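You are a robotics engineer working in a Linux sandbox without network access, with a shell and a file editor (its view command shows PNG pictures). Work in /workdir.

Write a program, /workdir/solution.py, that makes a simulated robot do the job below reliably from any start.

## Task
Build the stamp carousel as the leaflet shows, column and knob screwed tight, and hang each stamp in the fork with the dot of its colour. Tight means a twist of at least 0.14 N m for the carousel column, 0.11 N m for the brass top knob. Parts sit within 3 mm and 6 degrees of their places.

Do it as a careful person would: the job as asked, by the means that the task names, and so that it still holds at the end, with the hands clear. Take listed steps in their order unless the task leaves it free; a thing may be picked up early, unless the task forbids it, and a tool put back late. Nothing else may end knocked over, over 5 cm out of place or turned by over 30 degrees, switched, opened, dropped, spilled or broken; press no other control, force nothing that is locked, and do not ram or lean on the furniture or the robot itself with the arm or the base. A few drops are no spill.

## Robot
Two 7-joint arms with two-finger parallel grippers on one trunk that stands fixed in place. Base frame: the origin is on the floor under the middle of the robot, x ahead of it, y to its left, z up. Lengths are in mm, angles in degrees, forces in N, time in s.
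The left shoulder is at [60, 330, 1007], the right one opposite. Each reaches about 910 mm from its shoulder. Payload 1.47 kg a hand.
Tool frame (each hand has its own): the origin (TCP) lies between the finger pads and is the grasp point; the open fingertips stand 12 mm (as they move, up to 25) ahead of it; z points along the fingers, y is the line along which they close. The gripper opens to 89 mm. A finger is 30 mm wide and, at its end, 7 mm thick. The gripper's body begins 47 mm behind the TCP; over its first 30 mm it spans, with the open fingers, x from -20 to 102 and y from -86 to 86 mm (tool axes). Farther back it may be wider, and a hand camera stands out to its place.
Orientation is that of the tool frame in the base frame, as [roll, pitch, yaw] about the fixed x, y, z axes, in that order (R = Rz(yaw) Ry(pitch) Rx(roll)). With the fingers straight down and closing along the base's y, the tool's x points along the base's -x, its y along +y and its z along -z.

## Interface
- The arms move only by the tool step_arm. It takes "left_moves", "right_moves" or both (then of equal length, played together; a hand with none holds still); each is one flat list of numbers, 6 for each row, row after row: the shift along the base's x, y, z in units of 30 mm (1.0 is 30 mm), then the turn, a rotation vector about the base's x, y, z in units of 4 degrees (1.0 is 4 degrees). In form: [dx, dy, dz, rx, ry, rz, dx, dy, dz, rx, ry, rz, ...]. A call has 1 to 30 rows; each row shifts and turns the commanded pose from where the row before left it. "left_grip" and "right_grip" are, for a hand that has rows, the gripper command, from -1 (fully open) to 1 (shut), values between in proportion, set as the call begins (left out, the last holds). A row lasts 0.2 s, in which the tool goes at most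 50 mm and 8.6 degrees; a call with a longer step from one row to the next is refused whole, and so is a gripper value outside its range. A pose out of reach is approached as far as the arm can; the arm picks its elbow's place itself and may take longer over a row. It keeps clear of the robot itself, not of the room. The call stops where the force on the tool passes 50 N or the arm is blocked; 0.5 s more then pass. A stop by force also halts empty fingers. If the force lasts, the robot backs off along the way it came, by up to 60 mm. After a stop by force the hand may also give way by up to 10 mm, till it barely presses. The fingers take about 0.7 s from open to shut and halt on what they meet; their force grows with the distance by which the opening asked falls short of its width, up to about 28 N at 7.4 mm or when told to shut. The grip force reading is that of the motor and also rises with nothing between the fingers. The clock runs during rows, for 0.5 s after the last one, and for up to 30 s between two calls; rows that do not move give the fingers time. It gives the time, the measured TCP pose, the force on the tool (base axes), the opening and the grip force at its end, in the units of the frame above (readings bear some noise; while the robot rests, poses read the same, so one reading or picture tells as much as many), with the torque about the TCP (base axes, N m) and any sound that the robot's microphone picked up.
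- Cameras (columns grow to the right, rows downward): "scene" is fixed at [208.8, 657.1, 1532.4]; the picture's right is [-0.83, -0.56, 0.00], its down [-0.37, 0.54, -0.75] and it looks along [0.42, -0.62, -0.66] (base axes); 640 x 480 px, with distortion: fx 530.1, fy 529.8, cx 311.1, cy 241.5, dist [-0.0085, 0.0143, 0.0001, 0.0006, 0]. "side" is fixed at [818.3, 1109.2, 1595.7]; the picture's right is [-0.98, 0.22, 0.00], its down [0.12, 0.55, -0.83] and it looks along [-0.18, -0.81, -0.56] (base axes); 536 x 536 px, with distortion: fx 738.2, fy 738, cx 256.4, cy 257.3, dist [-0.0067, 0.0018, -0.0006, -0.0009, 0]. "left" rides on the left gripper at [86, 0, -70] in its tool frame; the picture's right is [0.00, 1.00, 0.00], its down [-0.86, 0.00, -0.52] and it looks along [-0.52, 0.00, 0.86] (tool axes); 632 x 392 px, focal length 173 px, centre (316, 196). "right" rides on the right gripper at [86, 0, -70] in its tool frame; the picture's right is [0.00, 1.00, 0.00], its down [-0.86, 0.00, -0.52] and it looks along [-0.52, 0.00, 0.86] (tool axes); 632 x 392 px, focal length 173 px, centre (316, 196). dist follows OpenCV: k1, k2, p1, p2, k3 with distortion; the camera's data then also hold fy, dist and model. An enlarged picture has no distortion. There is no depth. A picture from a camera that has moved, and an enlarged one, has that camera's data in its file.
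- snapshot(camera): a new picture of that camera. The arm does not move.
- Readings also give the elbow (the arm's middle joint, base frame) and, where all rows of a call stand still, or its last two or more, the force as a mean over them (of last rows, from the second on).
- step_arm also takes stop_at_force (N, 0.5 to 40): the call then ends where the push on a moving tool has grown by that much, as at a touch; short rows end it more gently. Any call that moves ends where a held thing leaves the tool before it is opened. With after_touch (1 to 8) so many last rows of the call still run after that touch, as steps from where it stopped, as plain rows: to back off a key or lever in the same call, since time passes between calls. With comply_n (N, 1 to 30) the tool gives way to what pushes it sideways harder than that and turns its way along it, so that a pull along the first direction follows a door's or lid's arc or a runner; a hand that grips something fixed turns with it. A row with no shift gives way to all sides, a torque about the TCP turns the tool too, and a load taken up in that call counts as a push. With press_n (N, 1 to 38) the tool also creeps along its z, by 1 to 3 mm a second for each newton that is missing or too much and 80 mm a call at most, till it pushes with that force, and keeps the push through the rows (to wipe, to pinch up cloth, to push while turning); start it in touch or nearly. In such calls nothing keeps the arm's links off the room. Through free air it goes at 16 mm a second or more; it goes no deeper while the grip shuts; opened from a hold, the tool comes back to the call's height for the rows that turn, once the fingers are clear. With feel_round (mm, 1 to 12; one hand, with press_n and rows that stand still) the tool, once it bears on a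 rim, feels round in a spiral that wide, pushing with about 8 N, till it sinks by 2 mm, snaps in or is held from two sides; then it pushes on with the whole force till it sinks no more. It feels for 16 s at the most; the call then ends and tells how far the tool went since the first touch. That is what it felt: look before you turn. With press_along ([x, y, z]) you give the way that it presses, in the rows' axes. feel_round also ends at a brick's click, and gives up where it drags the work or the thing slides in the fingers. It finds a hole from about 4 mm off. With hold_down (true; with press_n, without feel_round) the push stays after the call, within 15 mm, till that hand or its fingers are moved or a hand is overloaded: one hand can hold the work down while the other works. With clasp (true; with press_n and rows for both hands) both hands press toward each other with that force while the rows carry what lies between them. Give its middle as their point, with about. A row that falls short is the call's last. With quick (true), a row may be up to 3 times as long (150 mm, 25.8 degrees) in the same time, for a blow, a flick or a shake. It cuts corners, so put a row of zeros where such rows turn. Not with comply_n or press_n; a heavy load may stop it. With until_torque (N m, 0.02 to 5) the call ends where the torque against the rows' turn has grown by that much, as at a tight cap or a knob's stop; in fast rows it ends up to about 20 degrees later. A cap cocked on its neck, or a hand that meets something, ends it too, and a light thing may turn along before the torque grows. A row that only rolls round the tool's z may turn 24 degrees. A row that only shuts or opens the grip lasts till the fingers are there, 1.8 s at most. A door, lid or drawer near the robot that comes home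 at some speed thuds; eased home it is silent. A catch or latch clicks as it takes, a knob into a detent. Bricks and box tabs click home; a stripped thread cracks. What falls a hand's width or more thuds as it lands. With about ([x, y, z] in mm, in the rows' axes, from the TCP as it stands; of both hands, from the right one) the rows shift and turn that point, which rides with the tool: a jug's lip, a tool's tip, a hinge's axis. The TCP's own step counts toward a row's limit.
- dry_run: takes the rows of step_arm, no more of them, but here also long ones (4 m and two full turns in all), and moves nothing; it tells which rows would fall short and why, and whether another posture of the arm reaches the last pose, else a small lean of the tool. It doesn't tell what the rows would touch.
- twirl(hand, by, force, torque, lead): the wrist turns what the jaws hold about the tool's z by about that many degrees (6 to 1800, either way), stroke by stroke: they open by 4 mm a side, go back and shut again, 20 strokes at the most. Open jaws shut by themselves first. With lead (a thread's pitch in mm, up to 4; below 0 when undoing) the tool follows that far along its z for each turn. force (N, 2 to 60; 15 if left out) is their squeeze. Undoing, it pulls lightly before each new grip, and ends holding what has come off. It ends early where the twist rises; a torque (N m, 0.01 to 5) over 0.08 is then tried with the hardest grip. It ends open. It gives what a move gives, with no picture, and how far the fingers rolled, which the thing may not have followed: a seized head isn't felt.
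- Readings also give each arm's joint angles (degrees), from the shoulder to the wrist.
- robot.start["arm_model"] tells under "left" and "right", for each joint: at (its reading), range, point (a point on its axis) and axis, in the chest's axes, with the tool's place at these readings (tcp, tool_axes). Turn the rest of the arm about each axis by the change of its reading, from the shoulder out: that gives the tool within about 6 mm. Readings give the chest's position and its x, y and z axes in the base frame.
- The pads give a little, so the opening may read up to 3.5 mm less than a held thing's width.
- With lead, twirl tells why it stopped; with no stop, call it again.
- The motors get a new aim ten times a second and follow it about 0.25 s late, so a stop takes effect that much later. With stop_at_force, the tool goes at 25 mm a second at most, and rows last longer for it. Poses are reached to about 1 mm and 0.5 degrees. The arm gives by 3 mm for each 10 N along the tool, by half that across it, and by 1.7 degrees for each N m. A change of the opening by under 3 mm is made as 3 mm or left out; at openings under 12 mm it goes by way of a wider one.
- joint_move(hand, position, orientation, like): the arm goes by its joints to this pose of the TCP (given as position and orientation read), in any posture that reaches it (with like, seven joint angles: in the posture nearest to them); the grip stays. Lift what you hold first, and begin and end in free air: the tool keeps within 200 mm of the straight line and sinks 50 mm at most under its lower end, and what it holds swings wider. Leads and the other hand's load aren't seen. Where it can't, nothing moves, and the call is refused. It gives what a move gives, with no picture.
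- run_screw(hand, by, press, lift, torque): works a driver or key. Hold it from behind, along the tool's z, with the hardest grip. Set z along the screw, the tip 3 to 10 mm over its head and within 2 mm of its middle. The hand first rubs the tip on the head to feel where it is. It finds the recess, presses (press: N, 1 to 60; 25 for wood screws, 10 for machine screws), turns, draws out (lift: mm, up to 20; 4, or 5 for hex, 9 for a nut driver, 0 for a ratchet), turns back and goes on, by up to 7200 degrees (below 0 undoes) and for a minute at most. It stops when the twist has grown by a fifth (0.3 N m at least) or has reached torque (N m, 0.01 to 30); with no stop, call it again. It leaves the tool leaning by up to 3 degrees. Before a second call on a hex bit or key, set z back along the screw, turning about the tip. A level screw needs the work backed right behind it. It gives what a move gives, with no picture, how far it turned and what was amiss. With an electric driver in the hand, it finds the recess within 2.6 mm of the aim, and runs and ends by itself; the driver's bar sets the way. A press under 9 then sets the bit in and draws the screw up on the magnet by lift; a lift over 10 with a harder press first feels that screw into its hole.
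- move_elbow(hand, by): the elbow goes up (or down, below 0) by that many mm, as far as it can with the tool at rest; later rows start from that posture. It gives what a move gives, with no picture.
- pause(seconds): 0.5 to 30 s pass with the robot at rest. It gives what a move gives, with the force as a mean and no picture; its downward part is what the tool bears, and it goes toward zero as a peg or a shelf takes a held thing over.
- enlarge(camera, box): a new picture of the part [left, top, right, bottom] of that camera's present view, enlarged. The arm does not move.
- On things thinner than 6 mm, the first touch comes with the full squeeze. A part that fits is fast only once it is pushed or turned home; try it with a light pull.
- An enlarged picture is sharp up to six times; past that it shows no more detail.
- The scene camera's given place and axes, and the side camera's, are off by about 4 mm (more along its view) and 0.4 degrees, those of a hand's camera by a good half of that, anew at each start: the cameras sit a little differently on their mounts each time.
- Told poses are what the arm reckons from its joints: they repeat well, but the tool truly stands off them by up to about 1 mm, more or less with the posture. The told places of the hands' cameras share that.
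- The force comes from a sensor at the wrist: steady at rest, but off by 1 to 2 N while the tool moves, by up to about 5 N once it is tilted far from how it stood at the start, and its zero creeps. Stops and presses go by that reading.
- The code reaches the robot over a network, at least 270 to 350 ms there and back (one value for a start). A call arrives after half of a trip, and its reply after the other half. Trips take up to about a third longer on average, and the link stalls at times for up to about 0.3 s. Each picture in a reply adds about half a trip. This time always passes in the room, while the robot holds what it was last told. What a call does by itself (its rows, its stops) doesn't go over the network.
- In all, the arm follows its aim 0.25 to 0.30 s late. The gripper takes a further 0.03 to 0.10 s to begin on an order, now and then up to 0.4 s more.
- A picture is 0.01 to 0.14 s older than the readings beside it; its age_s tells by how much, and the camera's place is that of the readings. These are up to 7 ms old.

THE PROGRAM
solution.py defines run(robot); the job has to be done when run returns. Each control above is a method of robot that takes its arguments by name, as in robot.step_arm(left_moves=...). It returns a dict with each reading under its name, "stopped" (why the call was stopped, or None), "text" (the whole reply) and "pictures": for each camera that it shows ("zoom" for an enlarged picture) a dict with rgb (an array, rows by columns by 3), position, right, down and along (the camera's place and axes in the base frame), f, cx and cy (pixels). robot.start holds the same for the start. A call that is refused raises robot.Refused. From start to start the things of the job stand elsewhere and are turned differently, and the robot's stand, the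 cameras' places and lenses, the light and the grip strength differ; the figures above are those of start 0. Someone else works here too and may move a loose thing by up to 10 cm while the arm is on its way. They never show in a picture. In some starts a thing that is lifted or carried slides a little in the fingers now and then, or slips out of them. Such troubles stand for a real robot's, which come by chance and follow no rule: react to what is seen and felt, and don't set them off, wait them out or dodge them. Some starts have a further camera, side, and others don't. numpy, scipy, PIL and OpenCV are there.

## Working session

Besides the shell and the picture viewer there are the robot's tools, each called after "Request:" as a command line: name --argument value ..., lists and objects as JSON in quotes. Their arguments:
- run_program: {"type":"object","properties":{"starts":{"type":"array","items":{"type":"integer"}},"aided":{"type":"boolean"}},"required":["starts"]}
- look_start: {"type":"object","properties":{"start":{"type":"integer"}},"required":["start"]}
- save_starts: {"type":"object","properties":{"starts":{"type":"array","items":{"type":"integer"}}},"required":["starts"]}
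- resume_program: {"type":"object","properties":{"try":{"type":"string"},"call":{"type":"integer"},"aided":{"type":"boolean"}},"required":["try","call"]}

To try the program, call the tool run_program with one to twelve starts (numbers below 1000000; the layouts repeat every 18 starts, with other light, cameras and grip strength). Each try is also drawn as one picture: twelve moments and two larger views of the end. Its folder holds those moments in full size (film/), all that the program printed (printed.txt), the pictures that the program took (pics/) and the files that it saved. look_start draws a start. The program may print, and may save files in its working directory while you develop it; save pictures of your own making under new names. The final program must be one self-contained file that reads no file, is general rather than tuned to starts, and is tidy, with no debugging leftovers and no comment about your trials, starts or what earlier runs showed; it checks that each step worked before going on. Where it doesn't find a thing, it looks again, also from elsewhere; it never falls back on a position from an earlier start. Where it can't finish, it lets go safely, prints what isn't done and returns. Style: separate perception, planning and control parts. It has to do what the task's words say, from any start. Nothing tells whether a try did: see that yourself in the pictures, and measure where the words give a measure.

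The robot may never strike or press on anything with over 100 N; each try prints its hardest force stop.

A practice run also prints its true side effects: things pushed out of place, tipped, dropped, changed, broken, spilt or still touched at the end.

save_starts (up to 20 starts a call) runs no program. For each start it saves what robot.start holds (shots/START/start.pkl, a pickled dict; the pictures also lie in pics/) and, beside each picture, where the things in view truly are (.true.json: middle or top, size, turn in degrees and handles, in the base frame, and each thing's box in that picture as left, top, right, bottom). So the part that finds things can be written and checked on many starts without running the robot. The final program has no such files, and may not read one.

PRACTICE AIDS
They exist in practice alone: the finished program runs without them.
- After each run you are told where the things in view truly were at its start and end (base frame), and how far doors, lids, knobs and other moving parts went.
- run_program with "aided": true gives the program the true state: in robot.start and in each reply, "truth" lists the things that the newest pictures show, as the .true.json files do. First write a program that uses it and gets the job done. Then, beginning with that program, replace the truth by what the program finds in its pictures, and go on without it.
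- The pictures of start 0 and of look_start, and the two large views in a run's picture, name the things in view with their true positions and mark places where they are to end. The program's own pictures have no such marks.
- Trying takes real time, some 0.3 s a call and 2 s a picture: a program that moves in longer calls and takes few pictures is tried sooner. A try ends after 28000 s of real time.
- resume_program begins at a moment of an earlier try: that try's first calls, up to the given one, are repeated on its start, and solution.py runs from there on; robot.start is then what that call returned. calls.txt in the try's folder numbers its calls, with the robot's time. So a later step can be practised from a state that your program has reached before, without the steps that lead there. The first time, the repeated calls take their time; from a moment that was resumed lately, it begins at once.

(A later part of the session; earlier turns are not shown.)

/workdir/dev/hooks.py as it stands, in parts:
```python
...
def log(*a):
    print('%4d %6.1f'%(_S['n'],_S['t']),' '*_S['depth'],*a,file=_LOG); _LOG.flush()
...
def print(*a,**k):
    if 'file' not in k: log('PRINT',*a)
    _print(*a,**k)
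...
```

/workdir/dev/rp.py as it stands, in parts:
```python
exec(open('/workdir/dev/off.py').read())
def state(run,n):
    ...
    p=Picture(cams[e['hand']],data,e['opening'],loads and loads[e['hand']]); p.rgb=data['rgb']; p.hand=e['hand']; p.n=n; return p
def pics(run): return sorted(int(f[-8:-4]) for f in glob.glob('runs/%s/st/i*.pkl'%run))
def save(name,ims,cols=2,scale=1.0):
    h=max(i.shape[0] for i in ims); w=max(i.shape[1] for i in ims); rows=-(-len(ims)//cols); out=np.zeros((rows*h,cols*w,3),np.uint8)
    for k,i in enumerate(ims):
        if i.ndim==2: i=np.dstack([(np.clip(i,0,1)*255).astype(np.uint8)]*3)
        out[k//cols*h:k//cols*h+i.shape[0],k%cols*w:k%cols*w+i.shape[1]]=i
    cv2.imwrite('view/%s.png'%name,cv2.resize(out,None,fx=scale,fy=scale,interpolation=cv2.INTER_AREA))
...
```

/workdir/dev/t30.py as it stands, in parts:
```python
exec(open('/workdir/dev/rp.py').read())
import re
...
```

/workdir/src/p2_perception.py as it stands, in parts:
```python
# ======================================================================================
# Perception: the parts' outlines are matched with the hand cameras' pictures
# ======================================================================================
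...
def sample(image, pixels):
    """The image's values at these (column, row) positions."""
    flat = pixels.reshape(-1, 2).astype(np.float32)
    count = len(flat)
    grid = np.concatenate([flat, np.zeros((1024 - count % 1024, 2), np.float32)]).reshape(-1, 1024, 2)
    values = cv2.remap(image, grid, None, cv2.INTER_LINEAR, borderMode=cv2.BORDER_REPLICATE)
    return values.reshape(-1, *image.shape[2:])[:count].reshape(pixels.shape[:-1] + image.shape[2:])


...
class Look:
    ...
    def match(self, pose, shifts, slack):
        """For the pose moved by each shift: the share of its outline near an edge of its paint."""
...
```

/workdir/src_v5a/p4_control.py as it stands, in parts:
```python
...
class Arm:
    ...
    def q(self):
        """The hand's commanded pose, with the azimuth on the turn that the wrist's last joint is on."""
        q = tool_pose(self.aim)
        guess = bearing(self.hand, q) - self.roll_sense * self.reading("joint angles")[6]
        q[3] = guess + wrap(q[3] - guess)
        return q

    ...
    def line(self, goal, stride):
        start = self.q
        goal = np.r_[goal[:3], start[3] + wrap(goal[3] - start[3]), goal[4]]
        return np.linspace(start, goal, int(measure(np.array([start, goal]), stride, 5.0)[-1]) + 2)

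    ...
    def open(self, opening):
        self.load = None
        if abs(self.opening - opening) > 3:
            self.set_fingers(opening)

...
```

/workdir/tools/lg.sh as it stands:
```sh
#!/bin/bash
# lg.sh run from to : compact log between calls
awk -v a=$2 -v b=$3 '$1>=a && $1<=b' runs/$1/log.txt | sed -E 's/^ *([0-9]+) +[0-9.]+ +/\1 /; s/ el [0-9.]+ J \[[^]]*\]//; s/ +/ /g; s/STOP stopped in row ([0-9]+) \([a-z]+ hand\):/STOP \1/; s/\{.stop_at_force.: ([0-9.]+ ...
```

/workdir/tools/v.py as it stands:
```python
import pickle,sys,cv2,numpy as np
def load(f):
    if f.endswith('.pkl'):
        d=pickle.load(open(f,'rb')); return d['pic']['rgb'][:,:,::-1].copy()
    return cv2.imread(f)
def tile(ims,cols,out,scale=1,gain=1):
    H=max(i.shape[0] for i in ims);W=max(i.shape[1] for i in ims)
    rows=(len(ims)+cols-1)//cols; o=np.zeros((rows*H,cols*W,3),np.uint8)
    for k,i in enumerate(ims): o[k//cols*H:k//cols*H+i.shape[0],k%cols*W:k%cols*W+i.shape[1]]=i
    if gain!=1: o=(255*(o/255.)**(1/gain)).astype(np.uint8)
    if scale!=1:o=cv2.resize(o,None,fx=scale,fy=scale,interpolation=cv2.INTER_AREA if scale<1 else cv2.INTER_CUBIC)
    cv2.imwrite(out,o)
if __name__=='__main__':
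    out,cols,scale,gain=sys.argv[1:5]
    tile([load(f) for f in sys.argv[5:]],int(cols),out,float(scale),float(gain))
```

View /workdir/runs/019_start76/film.png

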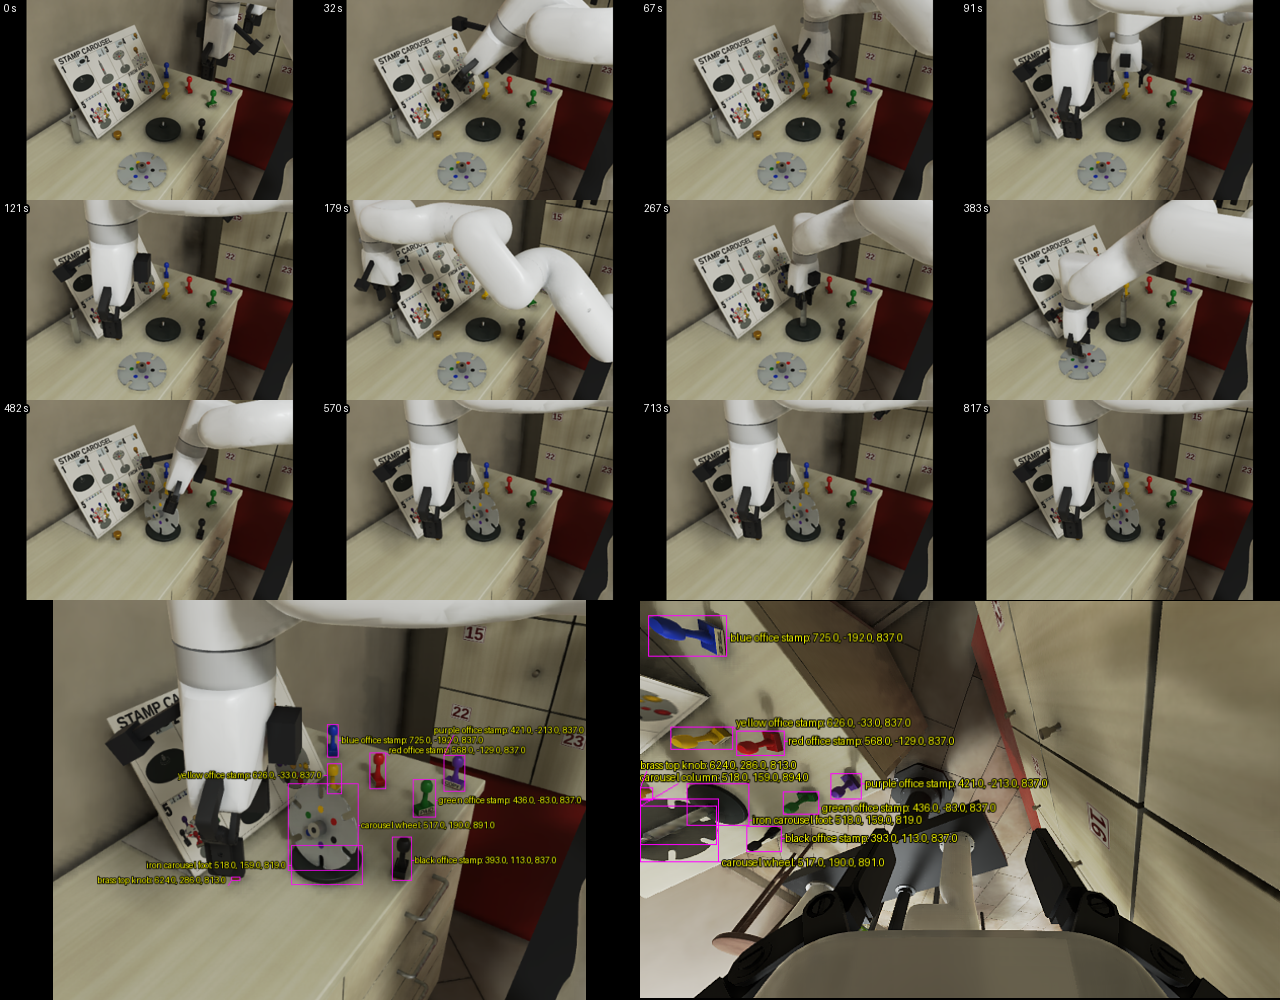

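```bash
cd /workdir && cat > dev/t31.py <<'E'
exec(open('/workdir/dev/off.py').read())
ims=[]
for i in map(int,sys.argv[1:]):
    st=pickle.load(open('shots/%d/start.pkl'%i,'rb')); row=[]
    for h in ('left','right'):
        d=st['pictures'][h]; R=np.array([d['right'],d['down'],d['along']]); 
        ys=np.arange(1500,0,-6.) if h=='left' else np.arange(0,-1500,-6.)
        X,Y=np.meshgrid(np.arange(1000,-500,-6.),ys,indexing='ij'); P=np.dstack([X,Y,0*X]); L=(P-d['position'])@R.T
        px=(L[...,:2]/np.maximum(L[...,2:],1)*d['f']+[d['cx'],d['cy']]).astype(np.float32)
        row.append(cv2.remap((255*(d['rgb'][:,:,::-1]/255.)**.7).astype(np.uint8),px,None,cv2.INTER_LINEAR))
    im=np.hstack(row)
    for y in(600,900,-600,-900): cv2.line(im,(int(250-y/6),0),(int(250-y/6),250),(0,255,0),1)
    cv2.putText(im,str(i),(5,20),0,.7,(0,255,255),2); ims.append(im)
exec(open('dev/rp.py').read().split('def pics')[1].split('\n',1)[1]); save('k',ims,3)
E
python3 dev/t31.py $(seq 0 17); grep " \. r" runs/019_start76/log.txt | sed -n 1,26p | sed -E 's/F \[.*el/el/' | cut -c1-130
```

```text
   4   12.4   . r step_ 4  [ 358.5 -157.3 1129.6 -180.     0. ] el 1288.0 J [  65.  -25.  -11.   92. -138.] 
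   5   19.3    . r step_ 30  [ 469.   -59.6 1120.1    0.1   35.1] el 1301.3 J [ 23.  16. -22.  50.  50.] 
   7   23.2    . r step_ 12  [ 450.3 -330.  1119.5    0.1   35.1] el 1248.9 J [ 21. -15. -19.  48.  15.] 
   9   26.7     . r step_ 10  [ 400.2 -500.  1130.3  -24.9    0.2] el 1296.1 J [ 14. -31. -11.  91.   9.] 
  10   28.6     . r joint 0 {'position': [400.0, -500.0, 1130.0], 'orientation': [180.0, 0.0, -24.999999999999996], 'like': [-26.5
  31   81.5    . r step_ 26  [ 365.8  153.2 1003.6   46.7   29.9] el 1300.0 J [ -2.  61. -14.  29.  22.] 
  33   85.2    . r step_ 11  [ 473.6  -57.5 1025.3   46.7   30. ] el 1301.1 J [  2.  28.  28.  36. -35.] 
  35   91.1    . r step_ 22  [541.8 109.9 970.2 -63.1  -0.3] el 1186.9 J [ 20.  40. -27.  84. 118.] 
  37   94.7    . r step_ 11  [454.6 172.7 973.4 -13.   -0.2] el 1194.9 J [ 24.  48. -31.  83.  80.] 
  39   98.9    . r step_ 13  [512.7 152.9 997.4  46.7  -0.2] el 1159.9 J [ 26.  52. -39.  94.  14.] 
  41  103.0    . r step_ 13  [536.4  95.3 973.3 106.8  -0.1] el 1173.0 J [  7.  66. -46.  89. -44.] 
  43  106.7    . r step_ 11  [467.7 179.3 971.2 156.7   0.1] el 1155.1 J [ 20.  68. -50.  92. -85.] 
  45  115.1    . r step_ 30  [ 470.2  -59.3 1120.2    0.1   35. ] el 1291.0 J [-89. 140. -48.  63.  67.] 
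  46  116.2    . r step_ 1  [ 470.2  -59.2 1120.2    0.1   35. ] el 1291.0 J [-89. 140. -48.  63.  67.] 
  48  119.1    . r step_ 12  [ 458.4 -224.8 1120.4    0.2   35.1] el 1223.9 J [-104.  144.  -56.   70.   56.] STOP stopped in row 
  49  121.4     . r step_ 12  [ 458.4 -227.2 1133.9   -0.5   33.1] el 1229.9 J [-102.  144.  -53.   74.   55.] STOP stopped in row
  50  126.3     . r joint 0 {'position': [400.0, -500.0, 1130.0], 'orientation': [180.0, 0.0, -24.999999999999996], 'like': [-26.5
  51  130.6    . r step_ 17  [ 470.6  -60.  1119.7   -0.2   35. ] el 1284.1 J [-14.  46.   1.  47.  34.] 
  53  134.5    . r step_ 12  [ 451.  -330.4 1120.1   -0.2   35. ] el 1255.1 J [-7.  5.  6. 46. -5.] 
  55  138.0     . r step_ 10  [ 399.7 -499.9 1129.4  -24.9    0.3] el 1302.0 J [-20.  -5.  -2.  89.   0.] 
 141  442.4       . r step_ 17  [ 469.9  -59.2 1119.9   -0.1   35.1] el 1289.0 J [-7. 41. -4. 47. 37.] 
 143  446.2       . r step_ 12  [ 450.8 -330.2 1119.4   -0.2   35.1] el 1255.0 J [-2.  2.  2. 46. -2.] 
 145  450.1       . r step_ 8  [ 560.2 -230.  1120.4   -0.1   35.1] el 1300.1 J [-5. 16. -3. 40. 14.] 
 147  453.7       . r step_ 10  [ 369.9 -129.8 1120.3   -0.2   35.1] el 1232.9 J [ 6. 27.  4. 55. 29.] 
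 149  457.9       . r step_ 13  [ 399.8 -470.3 1119.9    0.1   35.2] el 1230.0 J [  1. -22.  -8.  52. -16.] 
 151  461.4        . r step_ 10  [ 399.4 -499.8 1130.2  -24.9    0.2] el 1300.0 J [ -5. -18.  -5.  90.   4.] 
```

View /workdir/view/k.png

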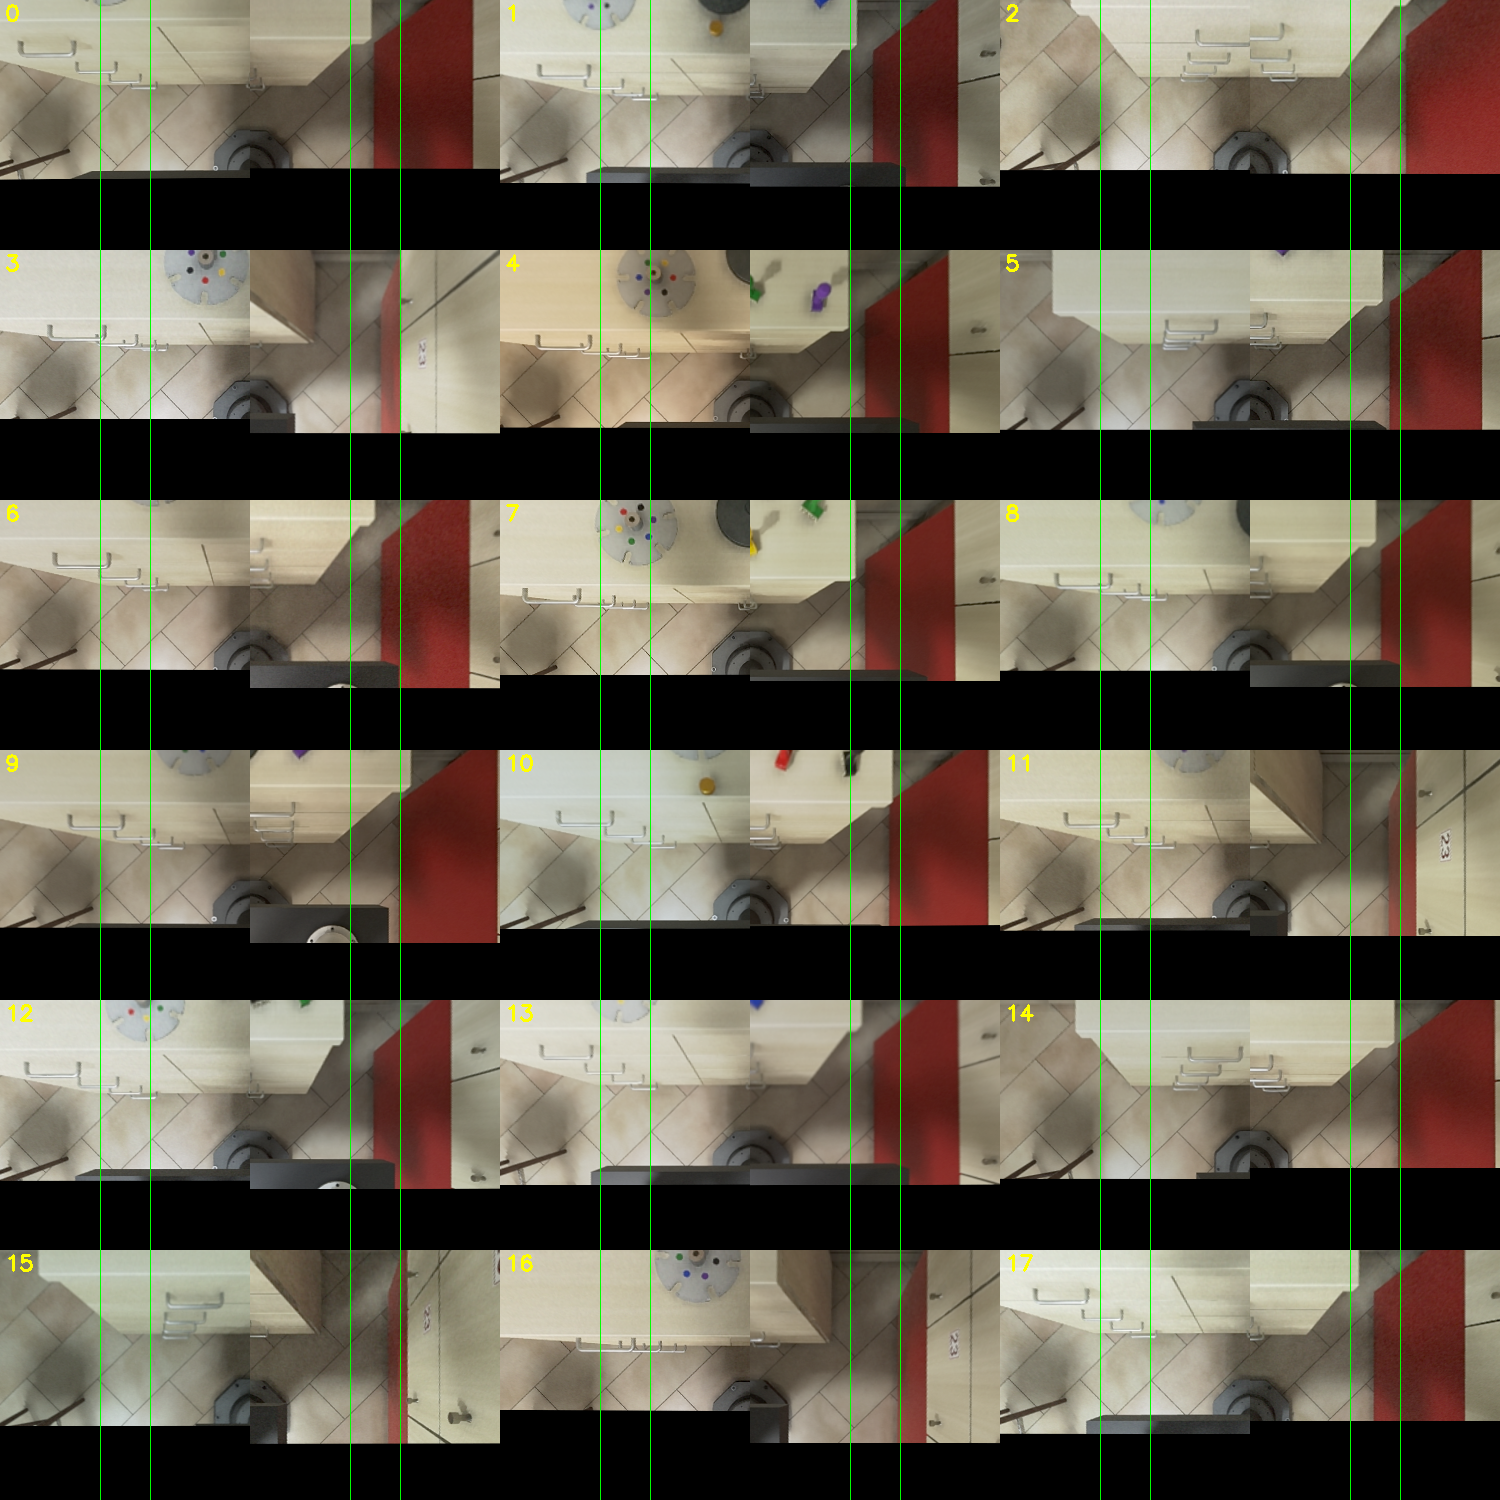

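```bash
cd /workdir && cat > dev/t32.py <<'E'
import re,glob,sys,numpy as np
for run in sorted(sum([glob.glob('runs/%s_*'%r) for r in sys.argv[1:]],[])):
    prev={}; out=[]; worst=0; n=0;big=0
    for l in open(run+'/log.txt'):
        m=re.match(r' *(\d+) +[\d.]+ +\. ([lr]) (\w+) (\d+).*?\[([^\]]*)\] F .* el ([\d.]+) J \[([^\]]*)\]',re.sub(r'\{.*\}','',l))
        if not m: continue
        c,h,kind,rows=int(m[1]),m[2],m[3],int(m[4]); q=np.array(m[5].split(),float); J=np.array(m[7].split(),float); off=np.sqrt(max(297.6**2-(float(m[6])-1007)**2,0))
        t=np.abs(J[:3]).max()>85; n+=1; big+=abs(J[1])>45
        if h in prev and t and not prev[h][0] and kind!='joint': out.append('   %d%s r%d %s J%s -> %s J%s off %d'%(c,h,rows,prev[h][1].round().astype(int).tolist(),prev[h][2][:3].astype(int).tolist(),q.round().astype(int).tolist(),J[:3].astype(int).tolist(),off))
        if h=='r' and t: worst=max(worst,-off*np.sin(np.radians(J[0])))
        prev[h]=(t,q,J)
    print(run[5:],'worst right %d'%worst,'J3>45: %d%%'%(100*big/n)); [print(o) for o in out[:3]]
E
python3 dev/t32.py 017 019
```

```text
017_start54 worst right 0 J3>45: 23%
   217r r16 [400, -500, 1130, -25, 0] J[64, -52, -38] -> [572, -359, 928, 4, 15] J[94, -84, -60] off 225
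   220r r21 [400, -500, 1130, -25, 0] J[63, -52, -38] -> [733, -284, 927, -92, 0] J[158, -122, -46] off 267
   304r r20 [400, -500, 1130, -25, 0] J[62, -52, -37] -> [412, -126, 929, 21, 15] J[86, -53, -40] off 129
017_start55 worst right 216 J3>45: 16%
   325r r14 [464, -47, 929, 68, 30] J[-30, 60, 51] -> [547, -259, 945, 8, 0] J[-101, 103, 22] off 120
   328r r24 [400, -500, 1130, -25, 0] J[-80, 40, 16] -> [566, 51, 1013, 90, 0] J[-114, 126, 34] off 230
   359r r17 [566, 88, 1033, 91, 15] J[-1, 64, -30] -> [381, 17, 923, 19, 30] J[-87, 138, -51] off 39
017_start56 worst right 208 J3>45: 21%
   85r r21 [450, -330, 1120, 0, 35] J[-27, 19, 25] -> [451, 140, 981, -2, 15] J[-73, 106, 34] off 218
   130l r18 [368, 175, 1032, -41, 15] J[-28, 37, 40] -> [466, 82, 886, -90, -35] J[-88, 119, 6] off 214
   143l r17 [470, 59, 1121, 0, 35] J[-56, 56, 59] -> [400, 499, 1130, 25, 0] J[-87, 44, 19] off 111
017_start57 worst right 223 J3>45: 9%
   229r r11 [434, -83, 924, 6, 30] J[-33, 74, 48] -> [497, 70, 945, 42, 0] J[-95, 120, 34] off 209
   232r r23 [400, -500, 1130, -25, 0] J[-64, 29, 10] -> [558, 61, 1013, -34, 0] J[-110, 118, 41] off 237
   263r r12 [626, -48, 1033, 80, 15] J[-21, 69, -29] -> [463, -131, 924, 55, 30] J[-93, 112, -30] off 144
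017_start58 worst right 225 J3>45: 8%
   218r r10 [326, 60, 975, 22, 30] J[-13, 70, 37] -> [461, 166, 1034, -5, 15] J[-82, 108, 34] off 228
017_start59 worst right 245 J3>45: 7%
   328r r19 [418, -431, 946, 10, 15] J[-67, 43, 42] -> [544, 43, 1012, -34, 0] J[-100, 96, 55] off 249
017_start60 worst right 0 J3>45: 4%
017_start61 worst right 0 J3>45: 7%
   268l r27 [430, -75, 899, -100, 0] J[71, -26, 11] -> [509, 59, 971, 62, 0] J[86, -63, 19] off 131
   279l r19 [553, 139, 996, 126, 0] J[83, -76, 28] -> [454, 129, 1034, 30, 15] J[104, -58, -40] off 120
   291l r12 [471, 206, 1033, -55, 15] J[76, -53, -21] -> [662, 201, 940, -71, 15] J[140, -116, -28] off 217
017_start62 worst right 0 J3>45: 0%
017_start63 worst right 0 J3>45: 7%
017_start64 worst right 164 J3>45: 21%
   259r r13 [632, -311, 885, -15, 0] J[50, -63, 40] -> [517, -355, 1031, -43, 15] J[102, -116, 29] off 166
   331r r18 [687, -219, 887, -106, -25] J[42, -54, 64] -> [559, -305, 1032, -44, 15] J[109, -108, 2] off 71
   366r r10 [549, 175, 847, 29, 25] J[66, -23, 12] -> [421, 202, 848, 15, 25] J[92, -37, 5] off 209
017_start65 worst right 0 J3>45: 6%
019_start66 worst right 238 J3>45: 18%
   261r r10 [593, -25, 992, 30, 0] J[-4, 53, -30] -> [508, -74, 1033, 61, 15] J[-71, 104, -6] off 74
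   297r r15 [516, -78, 1032, 70, 15] J[-35, 60, 12] -> [479, -13, 1033, -10, 15] J[-57, 90, 10] off 106
   327r r15 [517, -78, 1034, 70, 15] J[-41, 66, 12] -> [479, -15, 1033, -10, 15] J[-58, 86, 22] off 148
019_start67 worst right 0 J3>45: 1%
019_start68 worst right 0 J3>45: 0%
019_start69 worst right 0 J3>45: 6%
019_start70 worst right 196 J3>45: 10%
   44r r27 [674, -143, 1008, 132, 0] J[-13, 64, -45] -> [470, -60, 1120, 0, 35] J[-105, 152, -41] off 61
   327r r14 [634, -318, 890, -30, -25] J[23, -52, 46] -> [510, -349, 1042, -47, 15] J[105, -118, 26] off 161
   711r r10 [695, 67, 977, -26, 30] J[59, -60, 27] -> [580, -72, 1033, -24, 15] J[88, -74, 20] off 167
019_start71 worst right 208 J3>45: 7%
   45r r29 [619, 22, 984, 146, 0] J[6, 61, -45] -> [471, -60, 1120, 0, 35] J[-101, 149, -43] off 71
019_start72 worst right 208 J3>45: 1%
   45r r29 [632, 12, 983, 144, 0] J[7, 60, -46] -> [470, -60, 1120, 0, 35] J[-102, 150, -42] off 66
019_start73 worst right 226 J3>45: 6%
   45r r30 [584, 40, 995, 153, 0] J[2, 71, -50] -> [470, -61, 1120, 0, 35] J[-93, 143, -46] off 82
   324r r7 [553, 87, 1033, 76, 15] J[-5, 64, -29] -> [453, 15, 1030, 72, 15] J[-51, 97, -13] off 98
   375r r15 [589, -150, 1031, -7, 15] J[-41, 68, -23] -> [535, -66, 1031, 73, 15] J[-49, 88, -22] off 150
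019_start74 worst right 0 J3>45: 3%
019_start75 worst right 0 J3>45: 0%
019_start76 worst right 197 J3>45: 8%
   45r r30 [468, 179, 971, 157, 0] J[20, 68, -50] -> [470, -59, 1120, 0, 35] J[-89, 140, -48] off 88
019_start77 worst right 229 J3>45: 10%
   45r r28 [626, -14, 998, 140, 0] J[0, 64, -45] -> [470, -60, 1120, 0, 35] J[-100, 149, -43] off 66
   302r r16 [495, -335, 940, 20, 15] J[-51, 47, 30] -> [533, 19, 1013, -18, 0] J[-98, 111, 37] off 207
   331r r15 [565, 3, 1033, -14, 15] J[-11, 67, -44] -> [601, -63, 1033, 67, 15] J[-35, 88, -44] off 227
```

```bash
cd /workdir && for d in runs/017_* runs/019_*; do awk -v R=${d#runs/} '/INJECT/{inj=1} /> (thread_on|slide_in|turn_wheel|put_home|set_down|retake|grip|pick)/{w=$4} / route /{r=$0; sub(/.*route [0-9.]+s /,"",r)} / \. [lr] /{l=$0; sub(/\{.*\}/,"",l); sub(/ F .*/,"",l); sub(/^[^.]*\.[^.]*\. /,"",l); if(l!~/ 1  *\[/) last=l} /PRINT.*(slipped|slid)/{ if(!inj){m=$0; sub(/.*Trouble: the /,"",m); gsub(/ +/," ",last); n=split(r,a," "); print R,$1,substr(m,1,20),"|",w,last,"|",a[1],a[n]} inj=0}' $d/log.txt; done
```

```text
017_start56 62 column slid far in t | set_down l step_ 20 [553.5 -37.4 926.6 -29.6 19.9] | (762,55,13) (553,-37,16)
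017_start60 271 red stamp slipped ou | grip r step_ 19 [ 614.9 -116.6 922.2 32.9 0.2] | (604,-166,17) (622,-72,91)
017_start63 218 purple stamp slipped | grip r step_ 17 [ 591.4 -211.8 923.3 -32.7 0.1] | (495,-257,17) (592,-183,91)
017_start64 199 yellow stamp slipped | grip r step_ 28 [ 666.6 -217.2 899.1 24.1 -0.1] | (748,-275,17) (547,-117,91)
019_start67 197 wheel slipped out of | set_down l step_ 9 [545.9 326.3 853.1 8.2 -0.1] | (592,245,30) (545,325,22)
019_start67 265 knob slipped out of  | grip l step_ 6 [745.1 374.7 854.1 0. 0.2] | (790,426,17) (739,386,22)
019_start67 300 knob slipped out of  | grip l step_ 6 [743.1 369.3 853.6 59.9 0.3] | (742,405,21) (734,360,22)
019_start67 358 purple stamp slipped | grip l step_ 6 [596.5 -71.1 905.8 -97.4 0. ] | (743,368,22) (622,131,186)
019_start67 418 black stamp slipped  | set_down r step_ 22 [605.5 -58.6 909. -12.2 30.3] | (856,-208,19) (585,-46,25)
019_start68 121 wheel slipped out of | thread_on l step_ 20 [593.3 118. 915.4 -17.2 10.1] | (574,217,22) (622,-35,186)
019_start70 207 wheel slipped out of | thread_on r step_ 15 [580.2 80.2 887.3 19.7 9.8] | (553,176,21) (630,-98,186)
019_start70 302 black stamp slipped  | grip r step_ 15 [ 584.9 -312.4 932.3 43.5 0. ] | (576,-364,23) (606,-192,91)
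019_start72 110 wheel slipped out of | thread_on l step_ 23 [596.1 286.2 869.1 2.1 0. ] | (571,344,22) (675,91,186)
019_start72 155 knob slipped out of  | thread_on l step_ 16 [636.7 275.1 863.5 -6.5 0. ] | (761,391,23) (676,91,186)
019_start72 414 yellow stamp slipped | grip l step_ 19 [703.3 -9.7 973.3 -37.9 20.1] | (519,43,26) (706,0,91)
019_start73 254 yellow stamp slipped | grip l step_ 6 [585. -15.3 905.2 -91.1 0. ] | (524,282,22) (564,143,186)
019_start73 341 green stamp slipped  | set_down l step_ 22 [ 661.4 -26.5 886. -104.9 63.7] | (475,29,22) (661,-27,22)
019_start73 390 green stamp slipped  | set_down r step_ 30 [659.1 -52.2 874.2 68.2 22.9] | (660,-53,23) (611,-22,22)
```

```bash
cd /workdir && n=$(grep -m1 "knob slipped" runs/019_start68/log.txt | awk '{print $1}'); tools/lg.sh 019_start68 $((n-4)) $((n+12)) 150 | head -40; echo ======; n=$(grep -m1 "knob slipped" runs/019_start75/log.txt | awk '{print $1}'); tools/lg.sh 019_start75 $((n-4)) $((n+25)) 150 | head -70
```

```text
186 load knob d [-0. 0. 0.07] rot [-0. 0. 0.] end [-0. 0. 0.07] w 27.2 ERR [2.12 0.84 0.23] yaw 0.0 tilt 0
186 < pick True 
186 < fetch [624.7 -36.4 952. ] -30.0/0.0 
186 > thread_on knob [624.7 -36.4 952. ] -30.0/0.0 6.00
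186 route 0.1s (592,107,22) (592,107,57) (592,106,91) (597,82,126) (602,60,149) (611,21,156) (615,5,186) (624,-36,186)
187 . r 13 [609.1 30.9 980.9 40.5 0.2] F [-0.4 0. -0.7] tw -0.010 w 27.2 
187 INJECT knob r 70 h 150
188 . r 1 {'right_grip': 0.07415730337078641} [609. 31.2 980.9 40.5 0.2] F [0. 0.1 0.1] tw -0.000 w 41.2 ('heard', 'thud') 
189 . r pause 0 {'seconds': 1.0} [609. 31.2 980.8 40.5 0.2] F [0. 0.2 0.5] tw -0.010 w 41.2 
190 . r 1 {'right_grip': 1.0} [609. 31.1 980.8 40.5 0.2] F [-0.1 0.1 0.2] tw -0.000 w 0.0 
190 PRINT Trouble: the knob slipped out of the fingers
190 > recover
191 . r 13 f6.0 [ 609.2 31.6 1026.2 40.5 0.2] F [-0.1 0.2 0.2] tw -0.020 w 0.0 
191 > fasten knob
191 > mount knob 6.00
191 > fetch knob 
191 > find knob
191 > look_round knob 130
192 . r 1 {'right_grip': -1.0} [ 609.2 31.5 1026.2 40.5 0.2] F [-0.2 0.1 0.4] tw -0.020 w 88.8 
193 . r 9 [ 487.6 20.5 1034.8 69.4 15. ] F [-0.3 0.3 0.2] tw -0.008 w 88.8 
195 . r 16 [ 392.9 -14.9 1010.6 -10.6 14.8] F [-0.2 -0.3 0. ] tw -0.032 w 88.8 
196 seen knob 0.54 [601.3 41. 800. ] -0.0/0.0 ERR [-3.71 1.97 0.3 ] yaw 0.0 tilt 180
196 seen knob 0.44 [620.9 44. 814. ] -161.6/90.0 ERR [3.32 0.83 1. ] yaw 0.0 tilt 180
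196 seen knob 0.70 [616.4 26.5 807.4] 131.4/68.2 ERR [ 3.2 -3.27 -0.63] yaw 0.0 tilt 180
196 seen knob 0.88 [606.4 39.5 826.6] -0.0/180.0 ERR [1.36 0.48 0.3 ] yaw 0.0 tilt 180
196 seen knob 0.08 [571.5 57.9 933. ] -0.0/0.0 ERR [-33.54 18.9 133.3 ] yaw 0.0 tilt 180
196 seen knob 0.15 [560.2 57.2 947. ] 16.4/90.0 ERR [-32.04 21.94 134. ] yaw 0.0 tilt 180
196 seen knob 0.15 [561.2 58.1 940.4] 8.1/68.2 ERR [-31.62 20.82 132.37] yaw 0.0 tilt 180
196 seen knob 0.10 [571.5 52.1 959.6] -0.0/180.0 ERR [-33.46 13.07 133.3 ] yaw 0.0 tilt 180
196 < look_round True 
196 > make_room knob
196 < make_room False 
196 PRINT Trouble: the fallen knob can't be stood up
196 > recover
197 . r 13 f6.0 [ 392.6 -15.3 1055.7 -10.6 14.8] F [-0.3 0.1 -0.1] tw -0.032 w 88.8 
197 > fasten knob
197 > mount knob 6.00
197 > fetch knob 
197 > make_room knob
197 < make_room False 
======
155 load knob d [0. 0. 0.41] rot [-0. 0. 0.] end [0. 0. 0.41] w 27.5 ERR [ 0.8 -0.2 -0.81] yaw 0.0 tilt 0
155 < pick True 
155 < fetch [635.3 8.6 952. ] -30.0/0.0 
155 > thread_on knob [635.3 8.6 952. ] -30.0/0.0 6.00
155 route 0.2s (580,311,22) (589,260,22) (582,204,22) (562,161,54) (570,122,100) (594,93,145) (611,44,157) (635,8,187)
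156 . l 19 [589.3 97.3 969.8 -20.5 0. ] F [-0.2 0.4 -0.5] tw 0.010 w 27.5 
156 INJECT knob r 100 h 139
157 . l 1 {'left_grip': 0.0674157303370787} [589.3 97.3 970. -20.5 0.1] F [-0.3 0.3 0.3] tw -0.000 w 41.3 ('heard', 'thud') 
158 . l pause 0 {'seconds': 1.0} [589.3 97.3 969.9 -20.5 0. ] F [-0.2 0.3 0. ] tw -0.000 w 41.3 
159 . l 1 {'left_grip': 1.0} [589.3 97.4 969.9 -20.5 0. ] F [-0.3 0.1 0. ] tw -0.000 w 0.0 
159 PRINT Trouble: the knob slipped out of the fingers
159 > recover
160 . l 13 f6.0 [ 589.1 97.4 1015.6 -20.5 0.1] F [-0.1 0. 0. ] tw -0.000 w 0.0 
160 > fasten knob
160 > mount knob 6.00
160 > fetch knob 
160 > find knob
160 > look_round knob 130
161 . l 1 {'left_grip': -1.0} [ 588.8 97.3 1015.5 -20.5 -0.2] F [0.2 0.3 0.2] tw 0.000 w 88.8 
162 . l 10 [ 505.1 186.6 1035.2 17.2 15.1] F [-0.2 0.2 0.2] tw 0.006 w 88.8 
164 . l 15 [ 466.7 94.7 1035. -62.3 15.1] F [-0.3 0.1 0.3] tw 0.010 w 88.8 
165 seen knob 0.87 [588.9 97.4 800. ] -0.0/0.0 ERR [-0.07 -0.6 0.3 ] yaw 0.0 tilt 0
165 seen knob 0.44 [592.9 114.5 814. ] -100.0/90.0 ERR [1.64 3.36 1. ] yaw 0.0 tilt 0
165 seen knob 0.45 [609.1 95.6 807.4] 169.6/68.2 ERR [ 7.97 -0.23 -0.63] yaw 0.0 tilt 0
165 seen knob 0.51 [593. 100.5 826.6] -0.0/180.0 ERR [3.99 2.54 0.3 ] yaw 0.0 tilt 0
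165 seen knob 0.07 [555.7 77.8 933. ] -0.0/0.0 ERR [-33.26 -20.22 133.3 ] yaw 0.0 tilt 0
165 seen knob 0.11 [550.2 -41.3 947. ] 34.1/90.0 ERR [ -27.82 -131.85 134. ] yaw 0.0 tilt 0
165 seen knob 0.13 [585.2 141.3 940.4] -162.3/68.2 ERR [-15.57 39.57 132.37] yaw 0.0 tilt 0
165 seen knob 0.09 [576.9 133.6 959.6] -0.0/180.0 ERR [-12.05 35.62 133.3 ] yaw 0.0 tilt 0
165 < look_round True 
165 > measure_carousel [635.3 8.6 982.5 -30. 0. ]
166 . l 15 [ 543.6 -7.9 1012.9 10. -0.3] F [-0.3 0.2 0.3] tw 0.000 w 88.8 
168 . l 15 [ 603.7 96.9 1013. -70. 0. ] F [-0.2 0.1 0.1] tw 0.010 w 88.8 
169 near wheel 0.91 d [ 0.07 -0.07 0. ] ERR [ 0.41 -0.43 0.5 ] yaw 0.1 tilt 0
169 > pick knob T(left to [-30. 0.] lean 0 [635. 9. 952.])True 
170 . l 1 {'left_grip': -0.12359550561797761} [ 603.7 96.9 1013. -69.9 0. ] F [-0.1 0.2 0.2] tw 0.010 w 49.6 
170 PRINT Trouble: there is no free way for the left hand
170 > recover
171 . l 13 f6.0 [ 603.7 97.2 1058.3 -70. 0. ] F [-0.5 0.1 0.3] tw -0.000 w 49.6 
171 > fasten knob
171 > mount knob 6.00
171 > fetch knob 
171 > measure_carousel [635.4 8.6 982.5 -30. 0. ]
172 . l 17 [ 543.3 -7. 1013.2 9.8 -0.1] F [0. 0.1 0.4] tw 0.010 w 49.6 
174 . l 15 [ 603.7 97.3 1012.6 -70.1 0. ] F [0.1 0. 0.5] tw 0.000 w 49.6 
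175 near wheel 0.91 d [-0.05 0.03 0. ] ERR [ 0.36 -0.4 0.5 ] yaw 0.1 tilt 0
175 > pick knob T(left to [-30. 0.] lean 0 [635. 9. 952.])True 
175 PRINT Trouble: there is no free way for the left hand
175 > recover
176 . l 13 f6.0 [ 603.9 97.6 1058.3 -70.1 0. ] F [-0.1 0. 0.3] tw 0.000 w 49.6 
176 > fasten knob
176 > mount knob 6.00
176 > fetch knob 
176 > measure_carousel [635.4 8.6 982.5 -30. 0. ]
177 . l 17 [ 543.6 -6.5 1013.7 10. 0.1] F [-0.1 0.2 0.6] tw -0.000 w 49.6 
179 . l 15 [ 603.6 97.2 1012.4 -69.9 0.1] F [-0.1 0.3 0.3] tw 0.010 w 49.6 
180 near wheel 0.91 d [ 0.05 -0.08 0. ] ERR [ 0.41 -0.47 0.5 ] yaw 0.1 tilt 0
180 > pick knob T(left to [-30. 0.] lean 0 [635. 9. 952.])True 
180 PRINT Trouble: there is no free way for the left hand
180 > recover
181 . l 13 f6.0 [ 603. 96.9 1058. -69.9 0.1] F [-0.1 0.1 0.4] tw -0.000 w 49.6 
181 > fasten knob
181 > mount knob 6.00
181 > fetch knob 
181 > measure_carousel [635.4 8.5 982.5 -30. 0. ]
182 . l 17 [ 543.2 -7.7 1013.8 10. 0.1] F [ 0.1 -0.2 0.6] tw 0.000 w 49.6 
184 . l 15 [ 603.9 96.6 1012.6 -69.9 0. ] F [0. 0.1 0.5] tw -0.000 w 49.6 
```

```bash
cd /workdir && grep "PRINT\|INJECT" runs/019_start70/log.txt | cut -c1-110 | head -14; n=$(grep -m1 "INJECT green" runs/019_start70/log.txt | awk '{print $1}'); grep -i "green" runs/019_start70/log.txt | sed -E 's/^ *([0-9]+) +[0-9.]+ +/\1 /; s/ +/ /g' | cut -c1-150 | awk '$1<640' | head -60
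```

```text
  86  215.2     INJECT column r 173 h 21
  90  220.9  PRINT Trouble: the column slid far in the fingers
 167  469.0     INJECT green r 98 h 35
 170  473.6  PRINT Trouble: the green stamp slipped out of the fingers
 207  549.4  PRINT Trouble: the wheel slipped out of the fingers
 302  902.2  PRINT Trouble: the black stamp slipped out of the fingers
 395 1154.4  PRINT Trouble: the black stamp could not be taken
 405 1173.5  PRINT Trouble: the fingers met something on the way to the black stamp
 538 1473.0  PRINT Trouble: the green stamp does not hang right
 545 1490.2  PRINT Trouble: no hand can get at the green stamp
 552 1506.5  PRINT Trouble: no hand can get at the green stamp
 584 1579.3  PRINT Trouble: the yellow stamp does not hang right
 681 1785.2  PRINT Trouble: no hand can get at the green stamp
 688 1802.5  PRINT Trouble: no hand can get at the green stamp
53 seen green stamp 0.73 [598.9 27.2 800. ] 47.8/0.0 ERR [-0.13 -1.78 0. ] yaw 179.8 tilt 0
157 > fetch green stamp
157 > pick green stamp T(right to [0. 0.] lean 0 [ 634. -268. 800.])False 
160 seen green stamp 0.82 [600.3 28.9 800. ] 47.9/0.0 ERR [ 1.3 -0.12 0. ] yaw 179.9 tilt 0
160 > grip green stamp [-0. 0. 82.] -15.0/180.0 24.00
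166 load green stamp d [-0. -0.01 1.51] rot [ 0. 0. -0.17] end [-0. -0.01 1.51] w 23.7 ERR [ 1.53 0.98 -1.61] yaw 0.0 tilt 0
167 INJECT green r 98 h 35
170 PRINT Trouble: the green stamp slipped out of the fingers
171 > fetch green stamp
171 > find green stamp
171 > look_round green stamp 130
176 seen green stamp 0.78 [542.8 -58.3 800. ] 27.6/0.0 ERR [-0.23 -1.28 0. ] yaw 179.6 tilt 0
176 seen green stamp 0.33 [538.8 -48.4 810.2] 28.0/88.4 ERR [ 13.2 -24.02 -25.75] yaw -180.0 tilt 0
176 seen green stamp 0.28 [527.5 -66.4 822.2] 14.5/99.1 ERR [ 19.87 -0.27 -20.61] yaw 166.5 tilt 0
176 > pick green stamp T(right to [0. 0.] lean 0 [ 634. -268. 800.])False 
180 seen green stamp 0.62 [543.7 -56.4 800. ] 26.7/0.0 ERR [0.69 0.6 0. ] yaw 178.7 tilt 0
180 > grip green stamp [-0. 0. 82.] 30.0/180.0 24.00
186 load green stamp d [ 0. -0.01 1.39] rot [-0. 0.01 -0.91] end [ 0.01 -0.01 1.39] w 23.7 ERR [ 0.46 0.55 -1.39] yaw -0.3 tilt 0
188 load green stamp d [-0. 0. -0.1] rot [ 0. -0. 0.07] end [-0. -0. -0.1] w 23.7 ERR [ 1.08 0.09 -1.99] yaw 0.2 tilt 1
505 > hang green stamp
505 > slide_in green stamp
505 > fetch green stamp 
505 > read_label green stamp
505 > look_at_side green stamp (-1,1)
507 seen green stamp 0.73 [ 633.2 -269.5 800. ] 150.0/0.0 ERR [ 0.19 -2.46 0. ] yaw 0.0 tilt 0
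511 > pick green stamp T(right to [45. 0.] lean 0 [ 618. -151. 879.])True 
515 seen green stamp 0.62 [ 634.5 -267.6 800. ] 148.9/0.0 ERR [ 1.54 -0.58 0. ] yaw -1.1 tilt 0
515 > grip green stamp [ 0. 0. 82.] -120.0/180.0 24.00
521 load green stamp d [-0. -0. 1.22] rot [ 0. -0. -2.] end [ 0. -0. 1.22] w 23.7 ERR [ 1.74 0.03 -1.52] yaw -179.1 tilt 1
523 load green stamp d [ 0. 0. -0.08] rot [-0. -0. 0.21] end [-0. 0. -0.08] w 23.7 ERR [ 1.7 0.16 -1.84] yaw -179.6 tilt 1
525 > turn_wheel green stamp
526 > put_home green stamp
531 > review green stamp
536 near green stamp 0.74 d [-0.33 0.86 0. ] ERR [ 0.33 -0.62 0. ] yaw 179.6 tilt 0
536 > look_at_side green stamp (-1)
538 hanging green stamp sharp 27.8 lab 1.00 misturn -179.0 ERR [ 0.33 -0.62 0. ] yaw 0.6 tilt 0
538 PRINT Trouble: the green stamp does not hang right
539 > hang green stamp
539 > review green stamp
543 near green stamp 0.69 d [-0.36 0.7 0. ] ERR [ 0.26 -0.85 0. ] yaw 0.6 tilt 0
543 > look_at_side green stamp (1)
545 hanging green stamp sharp 31.6 lab 1.00 misturn -179.0 ERR [ 0.26 -0.85 0. ] yaw 0.6 tilt 0
545 > retake green stamp
545 PRINT Trouble: no hand can get at the green stamp
546 > hang green stamp
546 > review green stamp
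550 near green stamp 0.70 d [-0.23 1.07 0. ] ERR [ 0.27 -0.69 0. ] yaw 0.6 tilt 0
550 > look_at_side green stamp (1)
552 hanging green stamp sharp 27.4 lab 1.00 misturn -179.0 ERR [ 0.27 -0.69 0. ] yaw 0.6 tilt 0
552 > retake green stamp
552 PRINT Trouble: no hand can get at the green stamp
582 near green stamp 0.74 d [-0.01 -0.29 0. ] ERR [ 0.23 -0.93 0. ] yaw 0.1 tilt 0
589 near green stamp 0.74 d [0.07 0.12 0. ] ERR [ 0.15 -1.11 0. ] yaw 0.1 tilt 0
608 near green stamp 0.74 d [0.12 0.04 0. ] ERR [ 0.46 -0.6 0. ] yaw 0.6 tilt 0
614 near green stamp 0.75 d [-0.13 -0.35 0. ] ERR [ 0.34 -0.46 0. ] yaw 0.6 tilt 0
```

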